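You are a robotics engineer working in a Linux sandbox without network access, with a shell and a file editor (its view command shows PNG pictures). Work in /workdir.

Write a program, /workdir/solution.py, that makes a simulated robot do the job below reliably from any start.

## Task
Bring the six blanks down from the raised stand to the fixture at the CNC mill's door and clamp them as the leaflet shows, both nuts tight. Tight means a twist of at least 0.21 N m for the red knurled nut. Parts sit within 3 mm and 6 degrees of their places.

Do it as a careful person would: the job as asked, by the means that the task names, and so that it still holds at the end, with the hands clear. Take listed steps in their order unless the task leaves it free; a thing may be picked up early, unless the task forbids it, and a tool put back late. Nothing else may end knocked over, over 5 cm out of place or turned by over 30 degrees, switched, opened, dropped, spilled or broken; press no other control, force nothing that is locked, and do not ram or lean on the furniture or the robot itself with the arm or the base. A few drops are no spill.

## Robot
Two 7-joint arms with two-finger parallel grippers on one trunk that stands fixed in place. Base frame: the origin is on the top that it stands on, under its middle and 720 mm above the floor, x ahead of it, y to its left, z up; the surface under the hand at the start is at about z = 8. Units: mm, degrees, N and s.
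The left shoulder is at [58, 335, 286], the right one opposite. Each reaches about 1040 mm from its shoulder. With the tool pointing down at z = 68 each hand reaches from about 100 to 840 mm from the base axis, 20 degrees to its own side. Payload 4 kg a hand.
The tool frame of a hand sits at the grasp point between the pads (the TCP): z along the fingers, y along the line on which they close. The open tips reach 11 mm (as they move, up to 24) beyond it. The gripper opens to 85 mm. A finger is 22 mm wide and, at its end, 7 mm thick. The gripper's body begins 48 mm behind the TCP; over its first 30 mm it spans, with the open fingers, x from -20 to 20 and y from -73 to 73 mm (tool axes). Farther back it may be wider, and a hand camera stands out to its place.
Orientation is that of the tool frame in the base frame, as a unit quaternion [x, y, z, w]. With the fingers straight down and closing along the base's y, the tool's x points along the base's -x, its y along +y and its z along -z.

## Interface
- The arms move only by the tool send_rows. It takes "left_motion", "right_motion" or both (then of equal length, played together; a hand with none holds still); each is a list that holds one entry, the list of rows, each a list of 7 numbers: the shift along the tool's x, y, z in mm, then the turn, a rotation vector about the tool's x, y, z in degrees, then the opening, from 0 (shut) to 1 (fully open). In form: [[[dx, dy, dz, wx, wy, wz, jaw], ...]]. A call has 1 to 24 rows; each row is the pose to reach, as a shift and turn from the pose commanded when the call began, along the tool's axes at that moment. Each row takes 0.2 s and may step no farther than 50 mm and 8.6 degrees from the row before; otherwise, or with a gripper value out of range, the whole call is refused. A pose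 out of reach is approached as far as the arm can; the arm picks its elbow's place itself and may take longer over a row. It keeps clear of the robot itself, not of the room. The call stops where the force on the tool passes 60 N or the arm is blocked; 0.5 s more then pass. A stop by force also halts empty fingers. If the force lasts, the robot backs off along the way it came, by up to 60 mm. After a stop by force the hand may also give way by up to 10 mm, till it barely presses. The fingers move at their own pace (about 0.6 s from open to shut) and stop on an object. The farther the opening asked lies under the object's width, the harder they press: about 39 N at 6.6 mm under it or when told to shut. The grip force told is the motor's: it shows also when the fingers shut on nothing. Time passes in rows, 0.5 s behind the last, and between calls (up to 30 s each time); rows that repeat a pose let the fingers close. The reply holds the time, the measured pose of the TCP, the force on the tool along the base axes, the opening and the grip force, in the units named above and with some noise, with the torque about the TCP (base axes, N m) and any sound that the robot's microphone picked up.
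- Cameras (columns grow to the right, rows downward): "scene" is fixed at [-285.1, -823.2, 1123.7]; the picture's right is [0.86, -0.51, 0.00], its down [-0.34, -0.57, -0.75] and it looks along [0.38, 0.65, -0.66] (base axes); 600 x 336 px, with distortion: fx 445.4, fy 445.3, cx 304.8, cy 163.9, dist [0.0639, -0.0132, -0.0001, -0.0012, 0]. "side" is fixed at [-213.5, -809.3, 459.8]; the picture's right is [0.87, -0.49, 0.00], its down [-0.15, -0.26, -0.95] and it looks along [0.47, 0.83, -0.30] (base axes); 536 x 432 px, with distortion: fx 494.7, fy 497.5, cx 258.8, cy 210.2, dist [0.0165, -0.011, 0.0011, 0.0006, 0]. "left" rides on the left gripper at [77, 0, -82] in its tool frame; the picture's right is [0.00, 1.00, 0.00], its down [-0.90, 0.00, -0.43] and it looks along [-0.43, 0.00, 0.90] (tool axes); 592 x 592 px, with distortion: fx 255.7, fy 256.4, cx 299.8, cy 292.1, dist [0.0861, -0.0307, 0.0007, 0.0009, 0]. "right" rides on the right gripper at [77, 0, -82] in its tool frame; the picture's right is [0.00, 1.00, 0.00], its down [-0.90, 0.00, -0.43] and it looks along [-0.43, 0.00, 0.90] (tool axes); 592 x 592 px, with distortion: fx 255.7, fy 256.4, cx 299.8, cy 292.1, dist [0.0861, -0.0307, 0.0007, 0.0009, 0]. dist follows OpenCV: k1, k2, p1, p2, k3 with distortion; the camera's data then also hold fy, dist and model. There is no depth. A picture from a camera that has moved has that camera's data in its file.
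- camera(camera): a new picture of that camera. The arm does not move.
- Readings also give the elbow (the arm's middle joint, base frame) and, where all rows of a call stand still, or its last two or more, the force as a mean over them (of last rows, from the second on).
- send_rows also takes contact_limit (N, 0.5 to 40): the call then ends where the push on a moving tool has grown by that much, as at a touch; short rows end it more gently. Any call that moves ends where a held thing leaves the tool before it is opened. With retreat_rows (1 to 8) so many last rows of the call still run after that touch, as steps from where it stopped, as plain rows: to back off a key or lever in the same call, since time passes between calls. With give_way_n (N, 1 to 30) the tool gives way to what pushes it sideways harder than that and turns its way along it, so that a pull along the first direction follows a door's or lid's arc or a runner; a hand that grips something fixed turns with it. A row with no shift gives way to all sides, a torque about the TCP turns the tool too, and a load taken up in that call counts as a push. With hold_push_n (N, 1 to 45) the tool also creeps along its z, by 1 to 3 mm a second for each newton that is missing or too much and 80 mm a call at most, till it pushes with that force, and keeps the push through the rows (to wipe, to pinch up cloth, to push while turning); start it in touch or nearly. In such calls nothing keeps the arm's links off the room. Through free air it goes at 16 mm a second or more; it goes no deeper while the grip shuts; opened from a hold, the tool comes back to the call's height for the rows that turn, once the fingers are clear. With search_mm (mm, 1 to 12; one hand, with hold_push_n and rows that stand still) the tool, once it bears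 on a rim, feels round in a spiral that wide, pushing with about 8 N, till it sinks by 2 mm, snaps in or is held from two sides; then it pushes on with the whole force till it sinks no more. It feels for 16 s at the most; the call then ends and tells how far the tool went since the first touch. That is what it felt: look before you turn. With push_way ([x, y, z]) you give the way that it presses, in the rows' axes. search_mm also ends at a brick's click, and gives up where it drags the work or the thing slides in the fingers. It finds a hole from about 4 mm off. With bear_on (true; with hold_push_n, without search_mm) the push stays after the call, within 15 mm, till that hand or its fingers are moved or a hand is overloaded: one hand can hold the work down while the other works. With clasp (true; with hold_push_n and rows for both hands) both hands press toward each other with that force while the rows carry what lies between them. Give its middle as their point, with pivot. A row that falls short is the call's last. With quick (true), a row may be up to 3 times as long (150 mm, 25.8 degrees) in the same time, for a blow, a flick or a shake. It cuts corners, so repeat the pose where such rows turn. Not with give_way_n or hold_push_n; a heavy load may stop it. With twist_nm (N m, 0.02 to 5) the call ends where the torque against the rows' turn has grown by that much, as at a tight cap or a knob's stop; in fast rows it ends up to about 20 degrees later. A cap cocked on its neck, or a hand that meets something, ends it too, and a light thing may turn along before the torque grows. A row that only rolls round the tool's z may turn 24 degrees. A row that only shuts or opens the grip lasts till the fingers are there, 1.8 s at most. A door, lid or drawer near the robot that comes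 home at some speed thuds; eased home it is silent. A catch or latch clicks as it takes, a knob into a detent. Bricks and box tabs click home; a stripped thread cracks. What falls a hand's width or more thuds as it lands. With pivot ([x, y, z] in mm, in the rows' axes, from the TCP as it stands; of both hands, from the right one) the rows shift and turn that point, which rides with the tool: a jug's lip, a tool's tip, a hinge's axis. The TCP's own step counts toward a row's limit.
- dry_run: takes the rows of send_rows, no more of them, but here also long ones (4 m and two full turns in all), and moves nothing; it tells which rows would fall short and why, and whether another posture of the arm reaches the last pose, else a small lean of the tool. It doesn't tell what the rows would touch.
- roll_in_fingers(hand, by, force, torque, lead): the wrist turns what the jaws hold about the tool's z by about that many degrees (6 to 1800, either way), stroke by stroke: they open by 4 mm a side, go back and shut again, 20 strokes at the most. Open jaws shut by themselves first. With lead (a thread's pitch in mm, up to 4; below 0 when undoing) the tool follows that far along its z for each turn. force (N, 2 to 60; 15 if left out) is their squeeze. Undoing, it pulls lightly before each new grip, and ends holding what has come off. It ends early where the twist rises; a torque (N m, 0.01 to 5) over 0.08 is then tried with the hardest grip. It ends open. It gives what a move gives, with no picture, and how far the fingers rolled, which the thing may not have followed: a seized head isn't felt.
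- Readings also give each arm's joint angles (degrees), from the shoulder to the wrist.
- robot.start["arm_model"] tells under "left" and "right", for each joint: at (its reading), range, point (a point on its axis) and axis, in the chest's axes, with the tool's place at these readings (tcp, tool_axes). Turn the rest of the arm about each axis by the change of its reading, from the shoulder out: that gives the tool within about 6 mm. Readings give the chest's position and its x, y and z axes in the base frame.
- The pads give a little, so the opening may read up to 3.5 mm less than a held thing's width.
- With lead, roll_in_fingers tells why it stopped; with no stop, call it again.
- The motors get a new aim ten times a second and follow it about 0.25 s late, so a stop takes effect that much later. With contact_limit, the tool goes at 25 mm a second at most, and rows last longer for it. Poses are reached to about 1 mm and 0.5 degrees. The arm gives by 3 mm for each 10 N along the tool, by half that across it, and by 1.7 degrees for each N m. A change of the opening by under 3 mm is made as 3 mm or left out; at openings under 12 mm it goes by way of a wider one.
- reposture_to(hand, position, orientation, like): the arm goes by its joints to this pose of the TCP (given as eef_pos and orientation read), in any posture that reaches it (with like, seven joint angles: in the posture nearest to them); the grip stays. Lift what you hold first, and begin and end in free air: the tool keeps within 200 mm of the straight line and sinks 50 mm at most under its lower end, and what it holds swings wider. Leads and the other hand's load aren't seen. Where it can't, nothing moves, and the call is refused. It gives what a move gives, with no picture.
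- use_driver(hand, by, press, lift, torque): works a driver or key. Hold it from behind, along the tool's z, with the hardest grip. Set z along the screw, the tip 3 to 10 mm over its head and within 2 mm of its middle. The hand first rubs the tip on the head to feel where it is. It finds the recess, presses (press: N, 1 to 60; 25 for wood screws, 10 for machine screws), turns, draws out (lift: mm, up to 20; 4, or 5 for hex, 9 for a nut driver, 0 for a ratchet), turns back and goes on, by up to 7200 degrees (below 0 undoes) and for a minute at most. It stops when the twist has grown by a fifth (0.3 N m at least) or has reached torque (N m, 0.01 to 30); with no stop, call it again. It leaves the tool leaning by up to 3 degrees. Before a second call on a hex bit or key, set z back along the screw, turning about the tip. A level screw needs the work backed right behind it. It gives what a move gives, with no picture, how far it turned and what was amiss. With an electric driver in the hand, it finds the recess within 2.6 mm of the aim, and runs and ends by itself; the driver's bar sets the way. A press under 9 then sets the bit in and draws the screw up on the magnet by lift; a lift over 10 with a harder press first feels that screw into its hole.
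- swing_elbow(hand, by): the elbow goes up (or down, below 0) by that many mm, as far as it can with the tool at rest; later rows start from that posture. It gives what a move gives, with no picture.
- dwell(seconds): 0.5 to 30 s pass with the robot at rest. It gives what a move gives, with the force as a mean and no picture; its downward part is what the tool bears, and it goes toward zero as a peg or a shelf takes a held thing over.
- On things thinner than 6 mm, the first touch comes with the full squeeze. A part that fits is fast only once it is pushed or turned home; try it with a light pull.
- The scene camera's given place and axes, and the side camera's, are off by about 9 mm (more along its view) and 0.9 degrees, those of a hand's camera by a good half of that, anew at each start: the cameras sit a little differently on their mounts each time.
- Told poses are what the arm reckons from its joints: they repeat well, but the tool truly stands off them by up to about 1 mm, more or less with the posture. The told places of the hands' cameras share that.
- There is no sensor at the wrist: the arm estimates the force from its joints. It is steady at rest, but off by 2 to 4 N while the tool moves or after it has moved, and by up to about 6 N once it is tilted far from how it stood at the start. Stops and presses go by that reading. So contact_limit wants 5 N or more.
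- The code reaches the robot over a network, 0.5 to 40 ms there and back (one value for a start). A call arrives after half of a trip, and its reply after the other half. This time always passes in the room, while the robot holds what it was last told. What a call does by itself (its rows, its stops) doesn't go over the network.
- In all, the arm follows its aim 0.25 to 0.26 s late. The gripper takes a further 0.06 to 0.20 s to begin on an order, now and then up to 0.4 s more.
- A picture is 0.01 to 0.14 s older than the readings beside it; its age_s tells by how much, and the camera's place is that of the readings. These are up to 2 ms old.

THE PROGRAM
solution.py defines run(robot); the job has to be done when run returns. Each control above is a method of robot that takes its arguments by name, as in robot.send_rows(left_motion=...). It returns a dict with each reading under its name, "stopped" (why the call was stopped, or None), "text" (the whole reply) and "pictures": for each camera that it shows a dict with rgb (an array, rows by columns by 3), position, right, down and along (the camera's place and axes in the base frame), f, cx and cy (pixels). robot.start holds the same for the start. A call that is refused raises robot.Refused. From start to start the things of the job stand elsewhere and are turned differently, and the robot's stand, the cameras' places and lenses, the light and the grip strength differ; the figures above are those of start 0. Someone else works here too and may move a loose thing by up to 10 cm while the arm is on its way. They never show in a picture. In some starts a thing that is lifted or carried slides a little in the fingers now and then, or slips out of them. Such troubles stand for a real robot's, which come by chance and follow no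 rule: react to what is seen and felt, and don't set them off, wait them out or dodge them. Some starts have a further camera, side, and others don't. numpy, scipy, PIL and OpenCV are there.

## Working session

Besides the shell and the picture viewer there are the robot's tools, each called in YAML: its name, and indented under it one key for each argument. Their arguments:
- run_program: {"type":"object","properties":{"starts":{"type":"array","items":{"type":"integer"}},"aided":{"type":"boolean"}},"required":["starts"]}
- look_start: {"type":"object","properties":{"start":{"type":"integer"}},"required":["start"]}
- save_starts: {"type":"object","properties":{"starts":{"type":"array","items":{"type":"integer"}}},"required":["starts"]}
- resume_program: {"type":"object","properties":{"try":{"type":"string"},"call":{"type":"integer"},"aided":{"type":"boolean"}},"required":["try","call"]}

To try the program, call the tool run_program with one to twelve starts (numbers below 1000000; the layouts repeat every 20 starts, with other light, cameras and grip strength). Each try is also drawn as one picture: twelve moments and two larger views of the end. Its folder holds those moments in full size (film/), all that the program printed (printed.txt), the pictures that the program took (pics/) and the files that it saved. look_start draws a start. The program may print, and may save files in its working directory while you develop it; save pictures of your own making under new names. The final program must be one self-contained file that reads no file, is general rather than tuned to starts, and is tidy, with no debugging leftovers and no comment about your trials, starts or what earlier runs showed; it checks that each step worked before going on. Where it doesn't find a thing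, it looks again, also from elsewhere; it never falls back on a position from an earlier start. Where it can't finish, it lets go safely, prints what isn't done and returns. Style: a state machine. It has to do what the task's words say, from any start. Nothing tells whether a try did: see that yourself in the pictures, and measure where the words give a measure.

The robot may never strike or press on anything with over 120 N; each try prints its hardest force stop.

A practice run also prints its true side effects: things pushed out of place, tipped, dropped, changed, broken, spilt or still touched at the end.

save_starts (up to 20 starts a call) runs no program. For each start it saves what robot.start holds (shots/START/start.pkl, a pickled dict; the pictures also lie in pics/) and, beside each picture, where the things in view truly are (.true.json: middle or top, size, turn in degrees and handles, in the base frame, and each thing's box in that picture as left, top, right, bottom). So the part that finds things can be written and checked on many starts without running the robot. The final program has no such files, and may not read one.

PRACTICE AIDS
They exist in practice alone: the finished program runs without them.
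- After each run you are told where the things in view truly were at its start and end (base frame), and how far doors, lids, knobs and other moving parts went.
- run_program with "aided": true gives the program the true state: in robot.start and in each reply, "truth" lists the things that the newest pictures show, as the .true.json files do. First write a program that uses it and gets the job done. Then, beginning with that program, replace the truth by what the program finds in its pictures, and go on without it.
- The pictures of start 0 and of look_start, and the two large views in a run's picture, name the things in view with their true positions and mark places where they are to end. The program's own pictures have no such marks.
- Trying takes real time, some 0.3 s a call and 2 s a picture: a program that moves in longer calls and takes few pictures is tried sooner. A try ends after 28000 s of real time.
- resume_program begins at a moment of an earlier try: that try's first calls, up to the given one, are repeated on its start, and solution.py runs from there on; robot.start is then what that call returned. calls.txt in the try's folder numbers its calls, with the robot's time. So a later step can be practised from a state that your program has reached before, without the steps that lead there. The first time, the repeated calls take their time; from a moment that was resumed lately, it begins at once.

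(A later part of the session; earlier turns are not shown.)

run_program:
  starts: [43,51,24,25,26,28,32,33]
  aided: true

```text
start 43: the program ran to its end; ended at 1120 s after 550 calls; force stops 0; side effects: none; picture: runs/016_start43/film.png
truly, at the start (base frame, mm): steel flange blank middle [204.0, 693.0, 111.0], turned -90.0 degrees; steel flange blank middle [204.0, 557.0, 111.0], turned -90.0 degrees; steel flange blank middle [276.0, 625.0, 111.0], turned -90.0 degrees; brass flange blank middle [204.0, 625.0, 111.0], turned -90.0 degrees; brass flange blank middle [276.0, 693.0, 111.0], turned -90.0 degrees; brass flange blank middle [276.0, 557.0, 111.0], turned -90.0 degrees; bell clamp middle [262.0, 184.0, 20.0], turned 23.0 degrees; bell clamp middle [151.0, 14.0, 20.0], turned -156.0 degrees; red knurled nut middle [79.0, 165.0, 10.0], turned 52.0 degrees; red knurled nut middle [153.0, 104.0, 10.0], turned -88.0 degrees; bench mill door middle [408.0, 648.0, 229.0], slid to 305.0 (shut 0.0, open 305.0); leaflet middle [461.0, -185.0, 133.0], turned -102.0 degrees
truly, at the end (base frame, mm): steel flange blank middle [195.0, 447.0, 78.0], turned -95.0 degrees; steel flange blank middle [249.0, 416.0, 78.0], turned -115.0 degrees; steel flange blank middle [195.0, 385.0, 78.0], turned -155.0 degrees; brass flange blank middle [249.0, 284.0, 78.0], turned -100.0 degrees; brass flange blank middle [195.0, 253.0, 78.0], turned 15.0 degrees; brass flange blank middle [195.0, 316.0, 78.0], turned -55.0 degrees; bell clamp middle [212.0, 417.0, 93.0], turned 88.0 degrees; bell clamp middle [213.0, 284.0, 93.0], turned -132.0 degrees; red knurled nut middle [213.0, 284.0, 123.0], turned 24.0 degrees; red knurled nut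 middle [213.0, 416.0, 123.0], turned -123.0 degrees; leaflet middle [461.0, -185.0, 133.0], turned -102.0 degrees
truly, parts that move: bench mill door slides from 0 (shut) to 305 (open) mm: 305 at the start, 305 to 305 on the way, 305 at the end
[700.9] APPROACH: the knurled nut is not as it was last seen
[1025.9] TIGHTEN: the nut does not come tight
[1119.7] The fixture is loaded and both nuts are tight.

start 51: the program ran to its end; ended at 902 s after 417 calls; force stops 0; side effects: none; picture: runs/016_start51/film.png
truly, at the start (base frame, mm): steel flange blank middle [204.0, 593.0, 111.0], turned -90.0 degrees; steel flange blank middle [204.0, 457.0, 111.0], turned -90.0 degrees; steel flange blank middle [276.0, 525.0, 111.0], turned -90.0 degrees; brass flange blank middle [204.0, 525.0, 111.0], turned -90.0 degrees; brass flange blank middle [276.0, 593.0, 111.0], turned -90.0 degrees; brass flange blank middle [276.0, 457.0, 111.0], turned -90.0 degrees; bell clamp middle [184.0, 32.0, 20.0], turned -137.0 degrees; bell clamp middle [156.0, -83.0, 20.0], turned 177.0 degrees; red knurled nut middle [25.0, 163.0, 10.0], turned 94.0 degrees; red knurled nut middle [214.0, -115.0, 10.0], turned -5.0 degrees; bench mill door middle [408.0, 548.0, 229.0], slid to 305.0 (shut 0.0, open 305.0)
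truly, at the end (base frame, mm): steel flange blank middle [195.0, 347.0, 78.0], turned -145.0 degrees; steel flange blank middle [195.0, 285.0, 78.0], turned -74.0 degrees; steel flange blank middle [249.0, 316.0, 78.0], turned -133.0 degrees; brass flange blank middle [195.0, 215.0, 78.0], turned -155.0 degrees; brass flange blank middle [195.0, 153.0, 78.0], turned -21.0 degrees; brass flange blank middle [249.0, 184.0, 78.0], turned -145.0 degrees; bell clamp middle [212.0, 316.0, 93.0], turned -137.0 degrees; bell clamp middle [212.0, 184.0, 93.0], turned 178.0 degrees; red knurled nut middle [213.0, 316.0, 123.0], turned 52.0 degrees; red knurled nut middle [213.0, 184.0, 123.0], turned -47.0 degrees; leaflet middle [449.0, -274.0, 133.0], turned -103.0 degrees
truly, parts that move: bench mill door slides from 0 (shut) to 305 (open) mm: 305 at the start, 305 to 305 on the way, 305 at the end
[901.7] The fixture is loaded and both nuts are tight.

start 24: the program ran to its end; ended at 1003 s after 375 calls; force stops 0; side effects: none; picture: runs/016_start24/film.png
truly, at the start (base frame, mm): steel flange blank middle [204.0, 593.0, 111.0], turned -90.0 degrees; steel flange blank middle [204.0, 457.0, 111.0], turned -90.0 degrees; steel flange blank middle [276.0, 525.0, 111.0], turned -90.0 degrees; brass flange blank middle [204.0, 525.0, 111.0], turned -90.0 degrees; brass flange blank middle [276.0, 593.0, 111.0], turned -90.0 degrees; brass flange blank middle [276.0, 457.0, 111.0], turned -90.0 degrees; bell clamp middle [220.0, 62.0, 20.0], turned 114.0 degrees; bell clamp middle [165.0, -106.0, 20.0], turned 70.0 degrees; red knurled nut middle [156.0, 39.0, 10.0], turned 18.0 degrees; red knurled nut middle [167.0, -20.0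, 10.0], turned -109.0 degrees; bench mill door middle [409.0, 548.0, 229.0], slid to 305.0 (shut 0.0, open 305.0)
truly, at the end (base frame, mm): steel flange blank middle [204.0, 593.0, 111.0], turned -90.0 degrees; steel flange blank middle [214.0, 421.0, 22.0], turned 85.0 degrees; steel flange blank middle [276.0, 525.0, 111.0], turned -90.0 degrees; brass flange blank middle [204.0, 525.0, 111.0], turned -90.0 degrees; brass flange blank middle [276.0, 593.0, 111.0], turned -90.0 degrees; brass flange blank middle [249.0, 316.0, 78.0], turned -115.0 degrees; bell clamp middle [220.0, 62.0, 20.0], turned 114.0 degrees; bell clamp middle [213.0, 185.0, 87.0], turned 104.0 degrees; red knurled nut middle [213.0, 184.0, 130.0], turned 117.0 degrees; red knurled nut middle [213.0, 316.0, 130.0], turned 6.0 degrees; leaflet middle [458.0, -269.0, 133.0], turned -100.0 degrees
truly, parts that move: bench mill door slides from 0 (shut) to 305 (open) mm: 305 at the start, 305 to 305 on the way, 305 at the end
[83.2] DROP steel blank 1 [204. 457. 156. 270.  40.]
[83.2] CARRY: test slip
[547.9] GAVE UP steel blank 1
[575.8] DROP brass blank 1 [276. 457. 151. 250.  34.]
[575.8] CARRY: test slip
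[638.2] PUT brass blank 1
[669.5] DROP bell clamp over the brass blanks [ 165. -105.   75.   40.  -20.]
[669.5] CARRY: test slip
[730.3] PUT bell clamp over the brass blanks
[772.4] DROP knurled nut over the steel blanks [168. -19.  55. 330. -10.]
[772.4] CARRY: test slip
[816.2] START_THREAD: the nut has not caught the thread
[828.5] START_THREAD: the nut has not caught the thread
[905.5] THREADED
[931.1] DROP knurled nut over the brass blanks [274. -10.  55. 300. -35.]
[931.1] CARRY: test slip
[996.8] THREADED
[1002.9] The fixture is loaded and both nuts are tight.

start 25: the program ran to its end; ended at 905 s after 336 calls; force stops 0; side effects: none; picture: runs/016_start25/film.png
truly, at the start (base frame, mm): steel flange blank middle [204.0, 643.0, 111.0], turned -90.0 degrees; steel flange blank middle [204.0, 507.0, 111.0], turned -90.0 degrees; steel flange blank middle [276.0, 575.0, 111.0], turned -90.0 degrees; brass flange blank middle [204.0, 575.0, 111.0], turned -90.0 degrees; brass flange blank middle [276.0, 643.0, 111.0], turned -90.0 degrees; brass flange blank middle [276.0, 507.0, 111.0], turned -90.0 degrees; bell clamp middle [361.0, 107.0, 20.0], turned 173.0 degrees; bell clamp middle [200.0, -41.0, 20.0], turned 174.0 degrees; red knurled nut middle [247.0, 79.0, 10.0], turned 114.0 degrees; red knurled nut middle [140.0, 92.0, 10.0], turned 52.0 degrees; bench mill door middle [408.0, 598.0, 229.0], slid to 305.0 (shut 0.0, open 305.0)
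truly, at the end (base frame, mm): steel flange blank middle [204.0, 643.0, 111.0], turned -90.0 degrees; steel flange blank middle [194.0, 335.0, 78.0], turned -126.0 degrees; steel flange blank middle [359.0, 516.0, 23.0], turned -25.0 degrees; brass flange blank middle [204.0, 575.0, 111.0], turned -90.0 degrees; brass flange blank middle [485.0, 795.0, 18.0], turned -177.0 degrees; brass flange blank middle [276.0, 507.0, 111.0], turned -90.0 degrees; bell clamp middle [361.0, 107.0, 20.0], turned 173.0 degrees; bell clamp middle [214.0, 234.0, 87.0], turned 174.0 degrees; red knurled nut middle [213.0, 366.0, 130.0], turned 55.0 degrees; red knurled nut middle [213.0, 234.0, 130.0], turned 73.0 degrees; leaflet middle [532.0, -234.0, 133.0], turned -103.0 degrees
truly, parts that move: bench mill door slides from 0 (shut) to 305 (open) mm: 305 at the start, 305 to 305 on the way, 305 at the end
[82.0] DROP steel blank 1 [274. 576. 175. 120.  15.]
[82.0] CARRY: test slip
[132.0] PUT steel blank 1
[151.8] DROP brass blank 1 [275. 643. 171. 120.  10.]
[151.8] CARRY: test slip
[470.1] GAVE UP brass blank 1
[498.5] APPROACH: the bell clamp is not as it was last seen
[534.0] DROP bell clamp over the brass blanks [199. -40.  75. 180. -25.]
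[534.0] CARRY: test slip
[581.6] PUT bell clamp over the brass blanks
[618.6] DROP knurled nut over the steel blanks [141.  91.  55. 320. -30.]
[618.6] CARRY: test slip
[678.1] THREADED
[702.5] DROP knurled nut over the brass blanks [159.  75.  55. 320. -35.]
[702.5] CARRY: test slip
[785.2] LOWER: the knurled nut has turned in the fingers
[900.5] THREADED
[905.4] The fixture is loaded and both nuts are tight.

start 26: the program ran to its end; ended at 1420 s after 464 calls; force stops 0; side effects: none; picture: runs/016_start26/film.png
truly, at the start (base frame, mm): steel flange blank middle [204.0, 693.0, 111.0], turned -90.0 degrees; steel flange blank middle [204.0, 557.0, 111.0], turned -90.0 degrees; steel flange blank middle [276.0, 625.0, 111.0], turned -90.0 degrees; brass flange blank middle [204.0, 625.0, 111.0], turned -90.0 degrees; brass flange blank middle [276.0, 693.0, 111.0], turned -90.0 degrees; brass flange blank middle [276.0, 557.0, 111.0], turned -90.0 degrees; bell clamp middle [378.0, 181.0, 20.0], turned -88.0 degrees; bell clamp middle [227.0, 93.0, 20.0], turned 44.0 degrees; red knurled nut middle [16.0, 236.0, 10.0], turned 8.0 degrees; red knurled nut middle [82.0, 147.0, 10.0], turned 171.0 degrees; leaflet middle [483.0, -185.0, 133.0], turned -103.0 degrees; bench mill door middle [408.0, 648.0, 229.0], slid to 305.0 (shut 0.0, open 305.0)
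truly, at the end (base frame, mm): steel flange blank middle [203.0, 692.0, 111.0], turned -93.0 degrees; steel flange blank middle [204.0, 557.0, 111.0], turned -90.0 degrees; steel flange blank middle [296.0, 586.0, 118.0], turned -173.0 degrees; brass flange blank middle [204.0, 625.0, 111.0], turned -90.0 degrees; brass flange blank middle [51.0, 797.0, 18.0], turned -44.0 degrees; brass flange blank middle [276.0, 557.0, 111.0], turned -90.0 degrees; bell clamp middle [378.0, 181.0, 20.0], turned -88.0 degrees; bell clamp middle [213.0, 285.0, 87.0], turned 12.0 degrees; red knurled nut middle [213.0, 284.0, 130.0], turned -16.0 degrees; red knurled nut middle [213.0, 416.0, 130.0], turned -179.0 degrees; leaflet middle [483.0, -185.0, 133.0], turned -103.0 degrees
truly, parts that move: bench mill door slides from 0 (shut) to 305 (open) mm: 305 at the start, 305 to 305 on the way, 305 at the end
[80.5] DROP steel blank 1 [276. 625. 154. 130.  16.]
[80.5] CARRY: test slip
[549.1] GAVE UP steel blank 1
[582.6] DROP brass blank 1 [276. 694. 172. 130.  40.]
[582.6] CARRY: test slip
[898.2] GAVE UP brass blank 1
[927.3] APPROACH: the bell clamp is not as it was last seen
[958.1] DROP bell clamp over the brass blanks [226.  94.  75. 190. -15.]
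[958.1] CARRY: test slip
[1010.7] PUT bell clamp over the brass blanks
[1033.7] DROP knurled nut over the steel blanks [ 82. 147.  55. 320. -20.]
[1033.7] CARRY: test slip
[1134.3] CARRY: no clear way for the right hand
[1210.6] THREADED
[1234.2] DROP knurled nut over the brass blanks [ 17. 236.  55. 310.  40.]
[1234.2] CARRY: test slip
[1345.9] LOWER: the knurled nut slipped
[1413.9] THREADED
[1419.9] The fixture is loaded and both nuts are tight.

start 28: the program ran to its end; ended at 744 s after 356 calls; force stops 0; side effects: none; picture: runs/016_start28/film.png
truly, at the start (base frame, mm): steel flange blank middle [204.0, 693.0, 111.0], turned -90.0 degrees; steel flange blank middle [204.0, 557.0, 111.0], turned -90.0 degrees; steel flange blank middle [276.0, 625.0, 111.0], turned -90.0 degrees; brass flange blank middle [204.0, 625.0, 111.0], turned -90.0 degrees; brass flange blank middle [276.0, 693.0, 111.0], turned -90.0 degrees; brass flange blank middle [276.0, 557.0, 111.0], turned -90.0 degrees; bell clamp middle [379.0, 162.0, 20.0], turned -30.0 degrees; bell clamp middle [282.0, 66.0, 20.0], turned -50.0 degrees; red knurled nut middle [271.0, 173.0, 10.0], turned -48.0 degrees; red knurled nut middle [185.0, 115.0, 10.0], turned 135.0 degrees; bench mill door middle [408.0, 648.0, 229.0], slid to 305.0 (shut 0.0, open 305.0); leaflet middle [468.0, -189.0, 133.0], turned -102.0 degrees
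truly, at the end (base frame, mm): steel flange blank middle [194.0, 385.0, 78.0], turned -164.0 degrees; steel flange blank middle [204.0, 557.0, 111.0], turned -90.0 degrees; steel flange blank middle [218.0, 583.0, 118.0], turned -1.0 degrees; brass flange blank middle [249.0, 417.0, 78.0], turned -85.0 degrees; brass flange blank middle [276.0, 693.0, 111.0], turned -90.0 degrees; brass flange blank middle [214.0, 23.0, 23.0], turned -55.0 degrees; bell clamp middle [379.0, 162.0, 20.0], turned -30.0 degrees; bell clamp middle [213.0, 285.0, 87.0], turned -81.0 degrees; red knurled nut middle [213.0, 416.0, 130.0], turned -90.0 degrees; red knurled nut middle [213.0, 284.0, 130.0], turned -81.0 degrees; leaflet middle [468.0, -189.0, 133.0], turned -102.0 degrees
truly, parts that move: bench mill door slides from 0 (shut) to 305 (open) mm: 305 at the start, 305 to 305 on the way, 305 at the end
[83.7] DROP steel blank 1 [275. 627. 158. 130.  10.]
[83.7] CARRY: test slip
[240.6] PUT steel blank 1
[259.9] DROP brass blank 1 [276. 557. 165. 100.  36.]
[259.9] CARRY: test slip
[285.1] APPROACH: the brass blank is not as it was last seen
[325.2] CARRY: no clear way for the left hand
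[465.3] PUT brass blank 1
[487.7] DROP bell clamp over the brass blanks [282.  64.  75. 240. -10.]
[487.7] CARRY: test slip
[545.1] PUT bell clamp over the brass blanks
[578.3] DROP knurled nut over the steel blanks [185. 113.  55. 310. -20.]
[578.3] CARRY: test slip
[634.3] THREADED
[658.4] DROP knurled nut over the brass blanks [193. 103.  56. 320. -25.]
[658.4] CARRY: test slip
[738.1] THREADED
[744.1] The fixture is loaded and both nuts are tight.

start 32: the program ran to its end; ended at 1256 s after 459 calls; force stops 0; side effects: none; picture: runs/016_start32/film.png
truly, at the start (base frame, mm): steel flange blank middle [204.0, 593.0, 111.0], turned -90.0 degrees; steel flange blank middle [204.0, 457.0, 111.0], turned -90.0 degrees; steel flange blank middle [276.0, 525.0, 111.0], turned -90.0 degrees; brass flange blank middle [204.0, 525.0, 111.0], turned -90.0 degrees; brass flange blank middle [276.0, 593.0, 111.0], turned -90.0 degrees; brass flange blank middle [276.0, 457.0, 111.0], turned -90.0 degrees; bell clamp middle [131.0, 85.0, 20.0], turned 87.0 degrees; bell clamp middle [287.0, -134.0, 20.0], turned -155.0 degrees; red knurled nut middle [190.0, 27.0, 10.0], turned 77.0 degrees; red knurled nut middle [189.0, -45.0, 10.0], turned 9.0 degrees; bench mill door middle [409.0, 548.0, 229.0], slid to 305.0 (shut 0.0, open 305.0)
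truly, at the end (base frame, mm): steel flange blank middle [204.0, 593.0, 111.0], turned -90.0 degrees; steel flange blank middle [196.0, 356.0, 81.0], turned -2.0 degrees; steel flange blank middle [276.0, 525.0, 111.0], turned -90.0 degrees; brass flange blank middle [204.0, 525.0, 111.0], turned -90.0 degrees; brass flange blank middle [276.0, 593.0, 111.0], turned -90.0 degrees; brass flange blank middle [249.0, 316.0, 78.0], turned 64.0 degrees; bell clamp middle [213.0, 184.0, 87.0], turned 85.0 degrees; bell clamp middle [315.0, -193.0, 20.0], turned -120.0 degrees; red knurled nut middle [213.0, 316.0, 130.0], turned -169.0 degrees; red knurled nut middle [213.0, 184.0, 130.0], turned -91.0 degrees; leaflet middle [549.0, -284.0, 133.0], turned -102.0 degrees
truly, parts that move: bench mill door slides from 0 (shut) to 305 (open) mm: 305 at the start, 305 to 305 on the way, 305 at the end
[83.8] DROP steel blank 1 [205. 455. 160. 270.  36.]
[83.8] CARRY: test slip
[547.2] GAVE UP steel blank 1
[573.9] ! CARRY [ 276.1  454.9  173.2 -109.7   18.9] ['right hand out of reach, approached as far as the arm can: row 2 (row 2: joint 4 at its end (1 is at the shoulder); short by 8.0 mm and 6.0 degrees)']
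[573.9] CARRY: the right hand did not get to its aim
[575.2] ! RECOVER [ 275.   453.4  186.9 -109.7   19.4] ['right hand out of reach, approached as far as the arm can: row 2 (row 2: joint 4 at its end (1 is at the shoulder); short by 15.0 mm and 0.0 degrees)']
[575.2] RECOVER: the right hand did not get to its aim
[576.6] ! RECOVER [ 274.7  452.   200.7 -109.7   19.8] ['right hand out of reach, approached as far as the arm can: row 2 (row 2: joint 4 at its end (1 is at the shoulder); short by 15.0 mm and 0.0 degrees)']
[576.6] RECOVER: the right hand did not get to its aim
[667.4] PUT brass blank 1
[693.3] DROP bell clamp over the brass blanks [ 286. -135.   75.  300.  -45.]
[693.3] CARRY: test slip
[754.2] PUT bell clamp over the brass blanks
[790.6] DROP knurled nut over the steel blanks [190.  26.  56. 320. -45.]
[790.6] CARRY: test slip
[846.5] APPROACH: no clear way for the left hand
[846.5] APPROACH: no clear way for the left hand
[897.0] GRIP: the knurled nut slipped
[1146.8] THREADED
[1172.4] DROP knurled nut over the brass blanks [189. -47.  55. 320. -30.]
[1172.4] CARRY: test slip
[1252.4] THREADED
[1256.4] The fixture is loaded and both nuts are tight.

start 33: the program ran to its end; ended at 880 s after 395 calls; force stops 0; side effects: none; picture: runs/016_start33/film.png
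truly, at the start (base frame, mm): steel flange blank middle [204.0, 693.0, 111.0], turned -90.0 degrees; steel flange blank middle [204.0, 557.0, 111.0], turned -90.0 degrees; steel flange blank middle [276.0, 625.0, 111.0], turned -90.0 degrees; brass flange blank middle [204.0, 625.0, 111.0], turned -90.0 degrees; brass flange blank middle [276.0, 693.0, 111.0], turned -90.0 degrees; brass flange blank middle [276.0, 557.0, 111.0], turned -90.0 degrees; bell clamp middle [331.0, 143.0, 20.0], turned -179.0 degrees; bell clamp middle [163.0, 17.0, 20.0], turned 106.0 degrees; red knurled nut middle [216.0, 162.0, 10.0], turned 6.0 degrees; red knurled nut middle [71.0, 193.0, 10.0], turned -172.0 degrees; bench mill door middle [408.0, 648.0, 229.0], slid to 305.0 (shut 0.0, open 305.0); leaflet middle [520.0, -177.0, 133.0], turned -101.0 degrees
truly, at the end (base frame, mm): steel flange blank middle [204.0, 695.0, 111.0], turned -90.0 degrees; steel flange blank middle [195.0, 385.0, 78.0], turned -78.0 degrees; steel flange blank middle [213.0, 666.0, 118.0], turned -137.0 degrees; brass flange blank middle [249.0, 416.0, 78.0], turned -110.0 degrees; brass flange blank middle [276.0, 693.0, 111.0], turned -90.0 degrees; brass flange blank middle [276.0, 557.0, 111.0], turned -90.0 degrees; bell clamp middle [331.0, 143.0, 20.0], turned -179.0 degrees; bell clamp middle [213.0, 285.0, 87.0], turned 128.0 degrees; red knurled nut middle [213.0, 284.0, 130.0], turned -129.0 degrees; red knurled nut middle [213.0, 416.0, 130.0], turned 122.0 degrees; leaflet middle [520.0, -177.0, 133.0], turned -101.0 degrees
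truly, parts that move: bench mill door slides from 0 (shut) to 305 (open) mm: 305 at the start, 305 to 305 on the way, 305 at the end
[88.4] DROP steel blank 1 [274. 625. 179. 130.  36.]
[88.4] CARRY: test slip
[249.2] GRIP: the fingers met something
[294.1] GRIP: the fingers met something
[347.7] PUT steel blank 1
[373.3] DROP brass blank 1 [204. 624. 152. 300.  35.]
[373.3] CARRY: test slip
[439.4] PUT brass blank 1
[472.8] DROP bell clamp over the brass blanks [164.  17.  75.  40. -40.]
[472.8] CARRY: test slip
[547.0] PUT bell clamp over the brass blanks
[577.8] DROP knurled nut over the steel blanks [216. 162.  56. 310. -15.]
[577.8] CARRY: test slip
[635.3] THREADED
[656.7] DROP knurled nut over the brass blanks [224. 154.  55. 310. -20.]
[656.7] CARRY: test slip
[874.3] THREADED
[880.1] The fixture is loaded and both nuts are tight.
```

```bash
cd /workdir && ls && ls src dev && wc -l src/* && ls runs | tail -30
```

```text
debug.txt
dev
pics
runs
shots
solution.py
src
src_009
src_010
src_013
start0
v
dev:
a1.py
a2.py
base.py
build.sh
c1.pkl
c1.py
c2.py
c3.py
d1.py
d2.py
d3.py
d4.py
d5.py
d6.py
d7.py
d8.py
e1.py
e11.py
e12.py
e13.py
e14.py
e15.py
e16.py
e17.py
e18.py
e19.py
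e2.py
e3.py
e4.py
e5.py
e6.py
ed.py
ex1.py
ex2.py
ex3.py
ex4.py
ex5.py
ex6.py
geo1.py
geo2.py
k1.py
k2.py
k3.py
k4.py
k5.py
k6.py
k7.py
lg.py
mock.py
mont.py
shim.py
smoke.py
sol.py
t1.py
t2.py
t3.py
t4.py
t5.py
t6.py
t7.py
util.py
x_drop.py
x_rep.py

src:
a_head.py
b_vision.py
c_space.py
d_arm.py
e_job.py
  191 src/a_head.py
  443 src/b_vision.py
  257 src/c_space.py
  109 src/d_arm.py
  603 src/e_job.py
 1603 total
013_start39
013_start40
013_start44
013_start47
014_start41
014_start42
014_start43
014_start45
014_start46
014_start48
014_start49
014_start50
014_start51
014_start52
015_start24
015_start25
015_start26
015_start28
015_start32
015_start33
015_start43
015_start51
016_start24
016_start25
016_start26
016_start28
016_start32
016_start33
016_start43
016_start51
```

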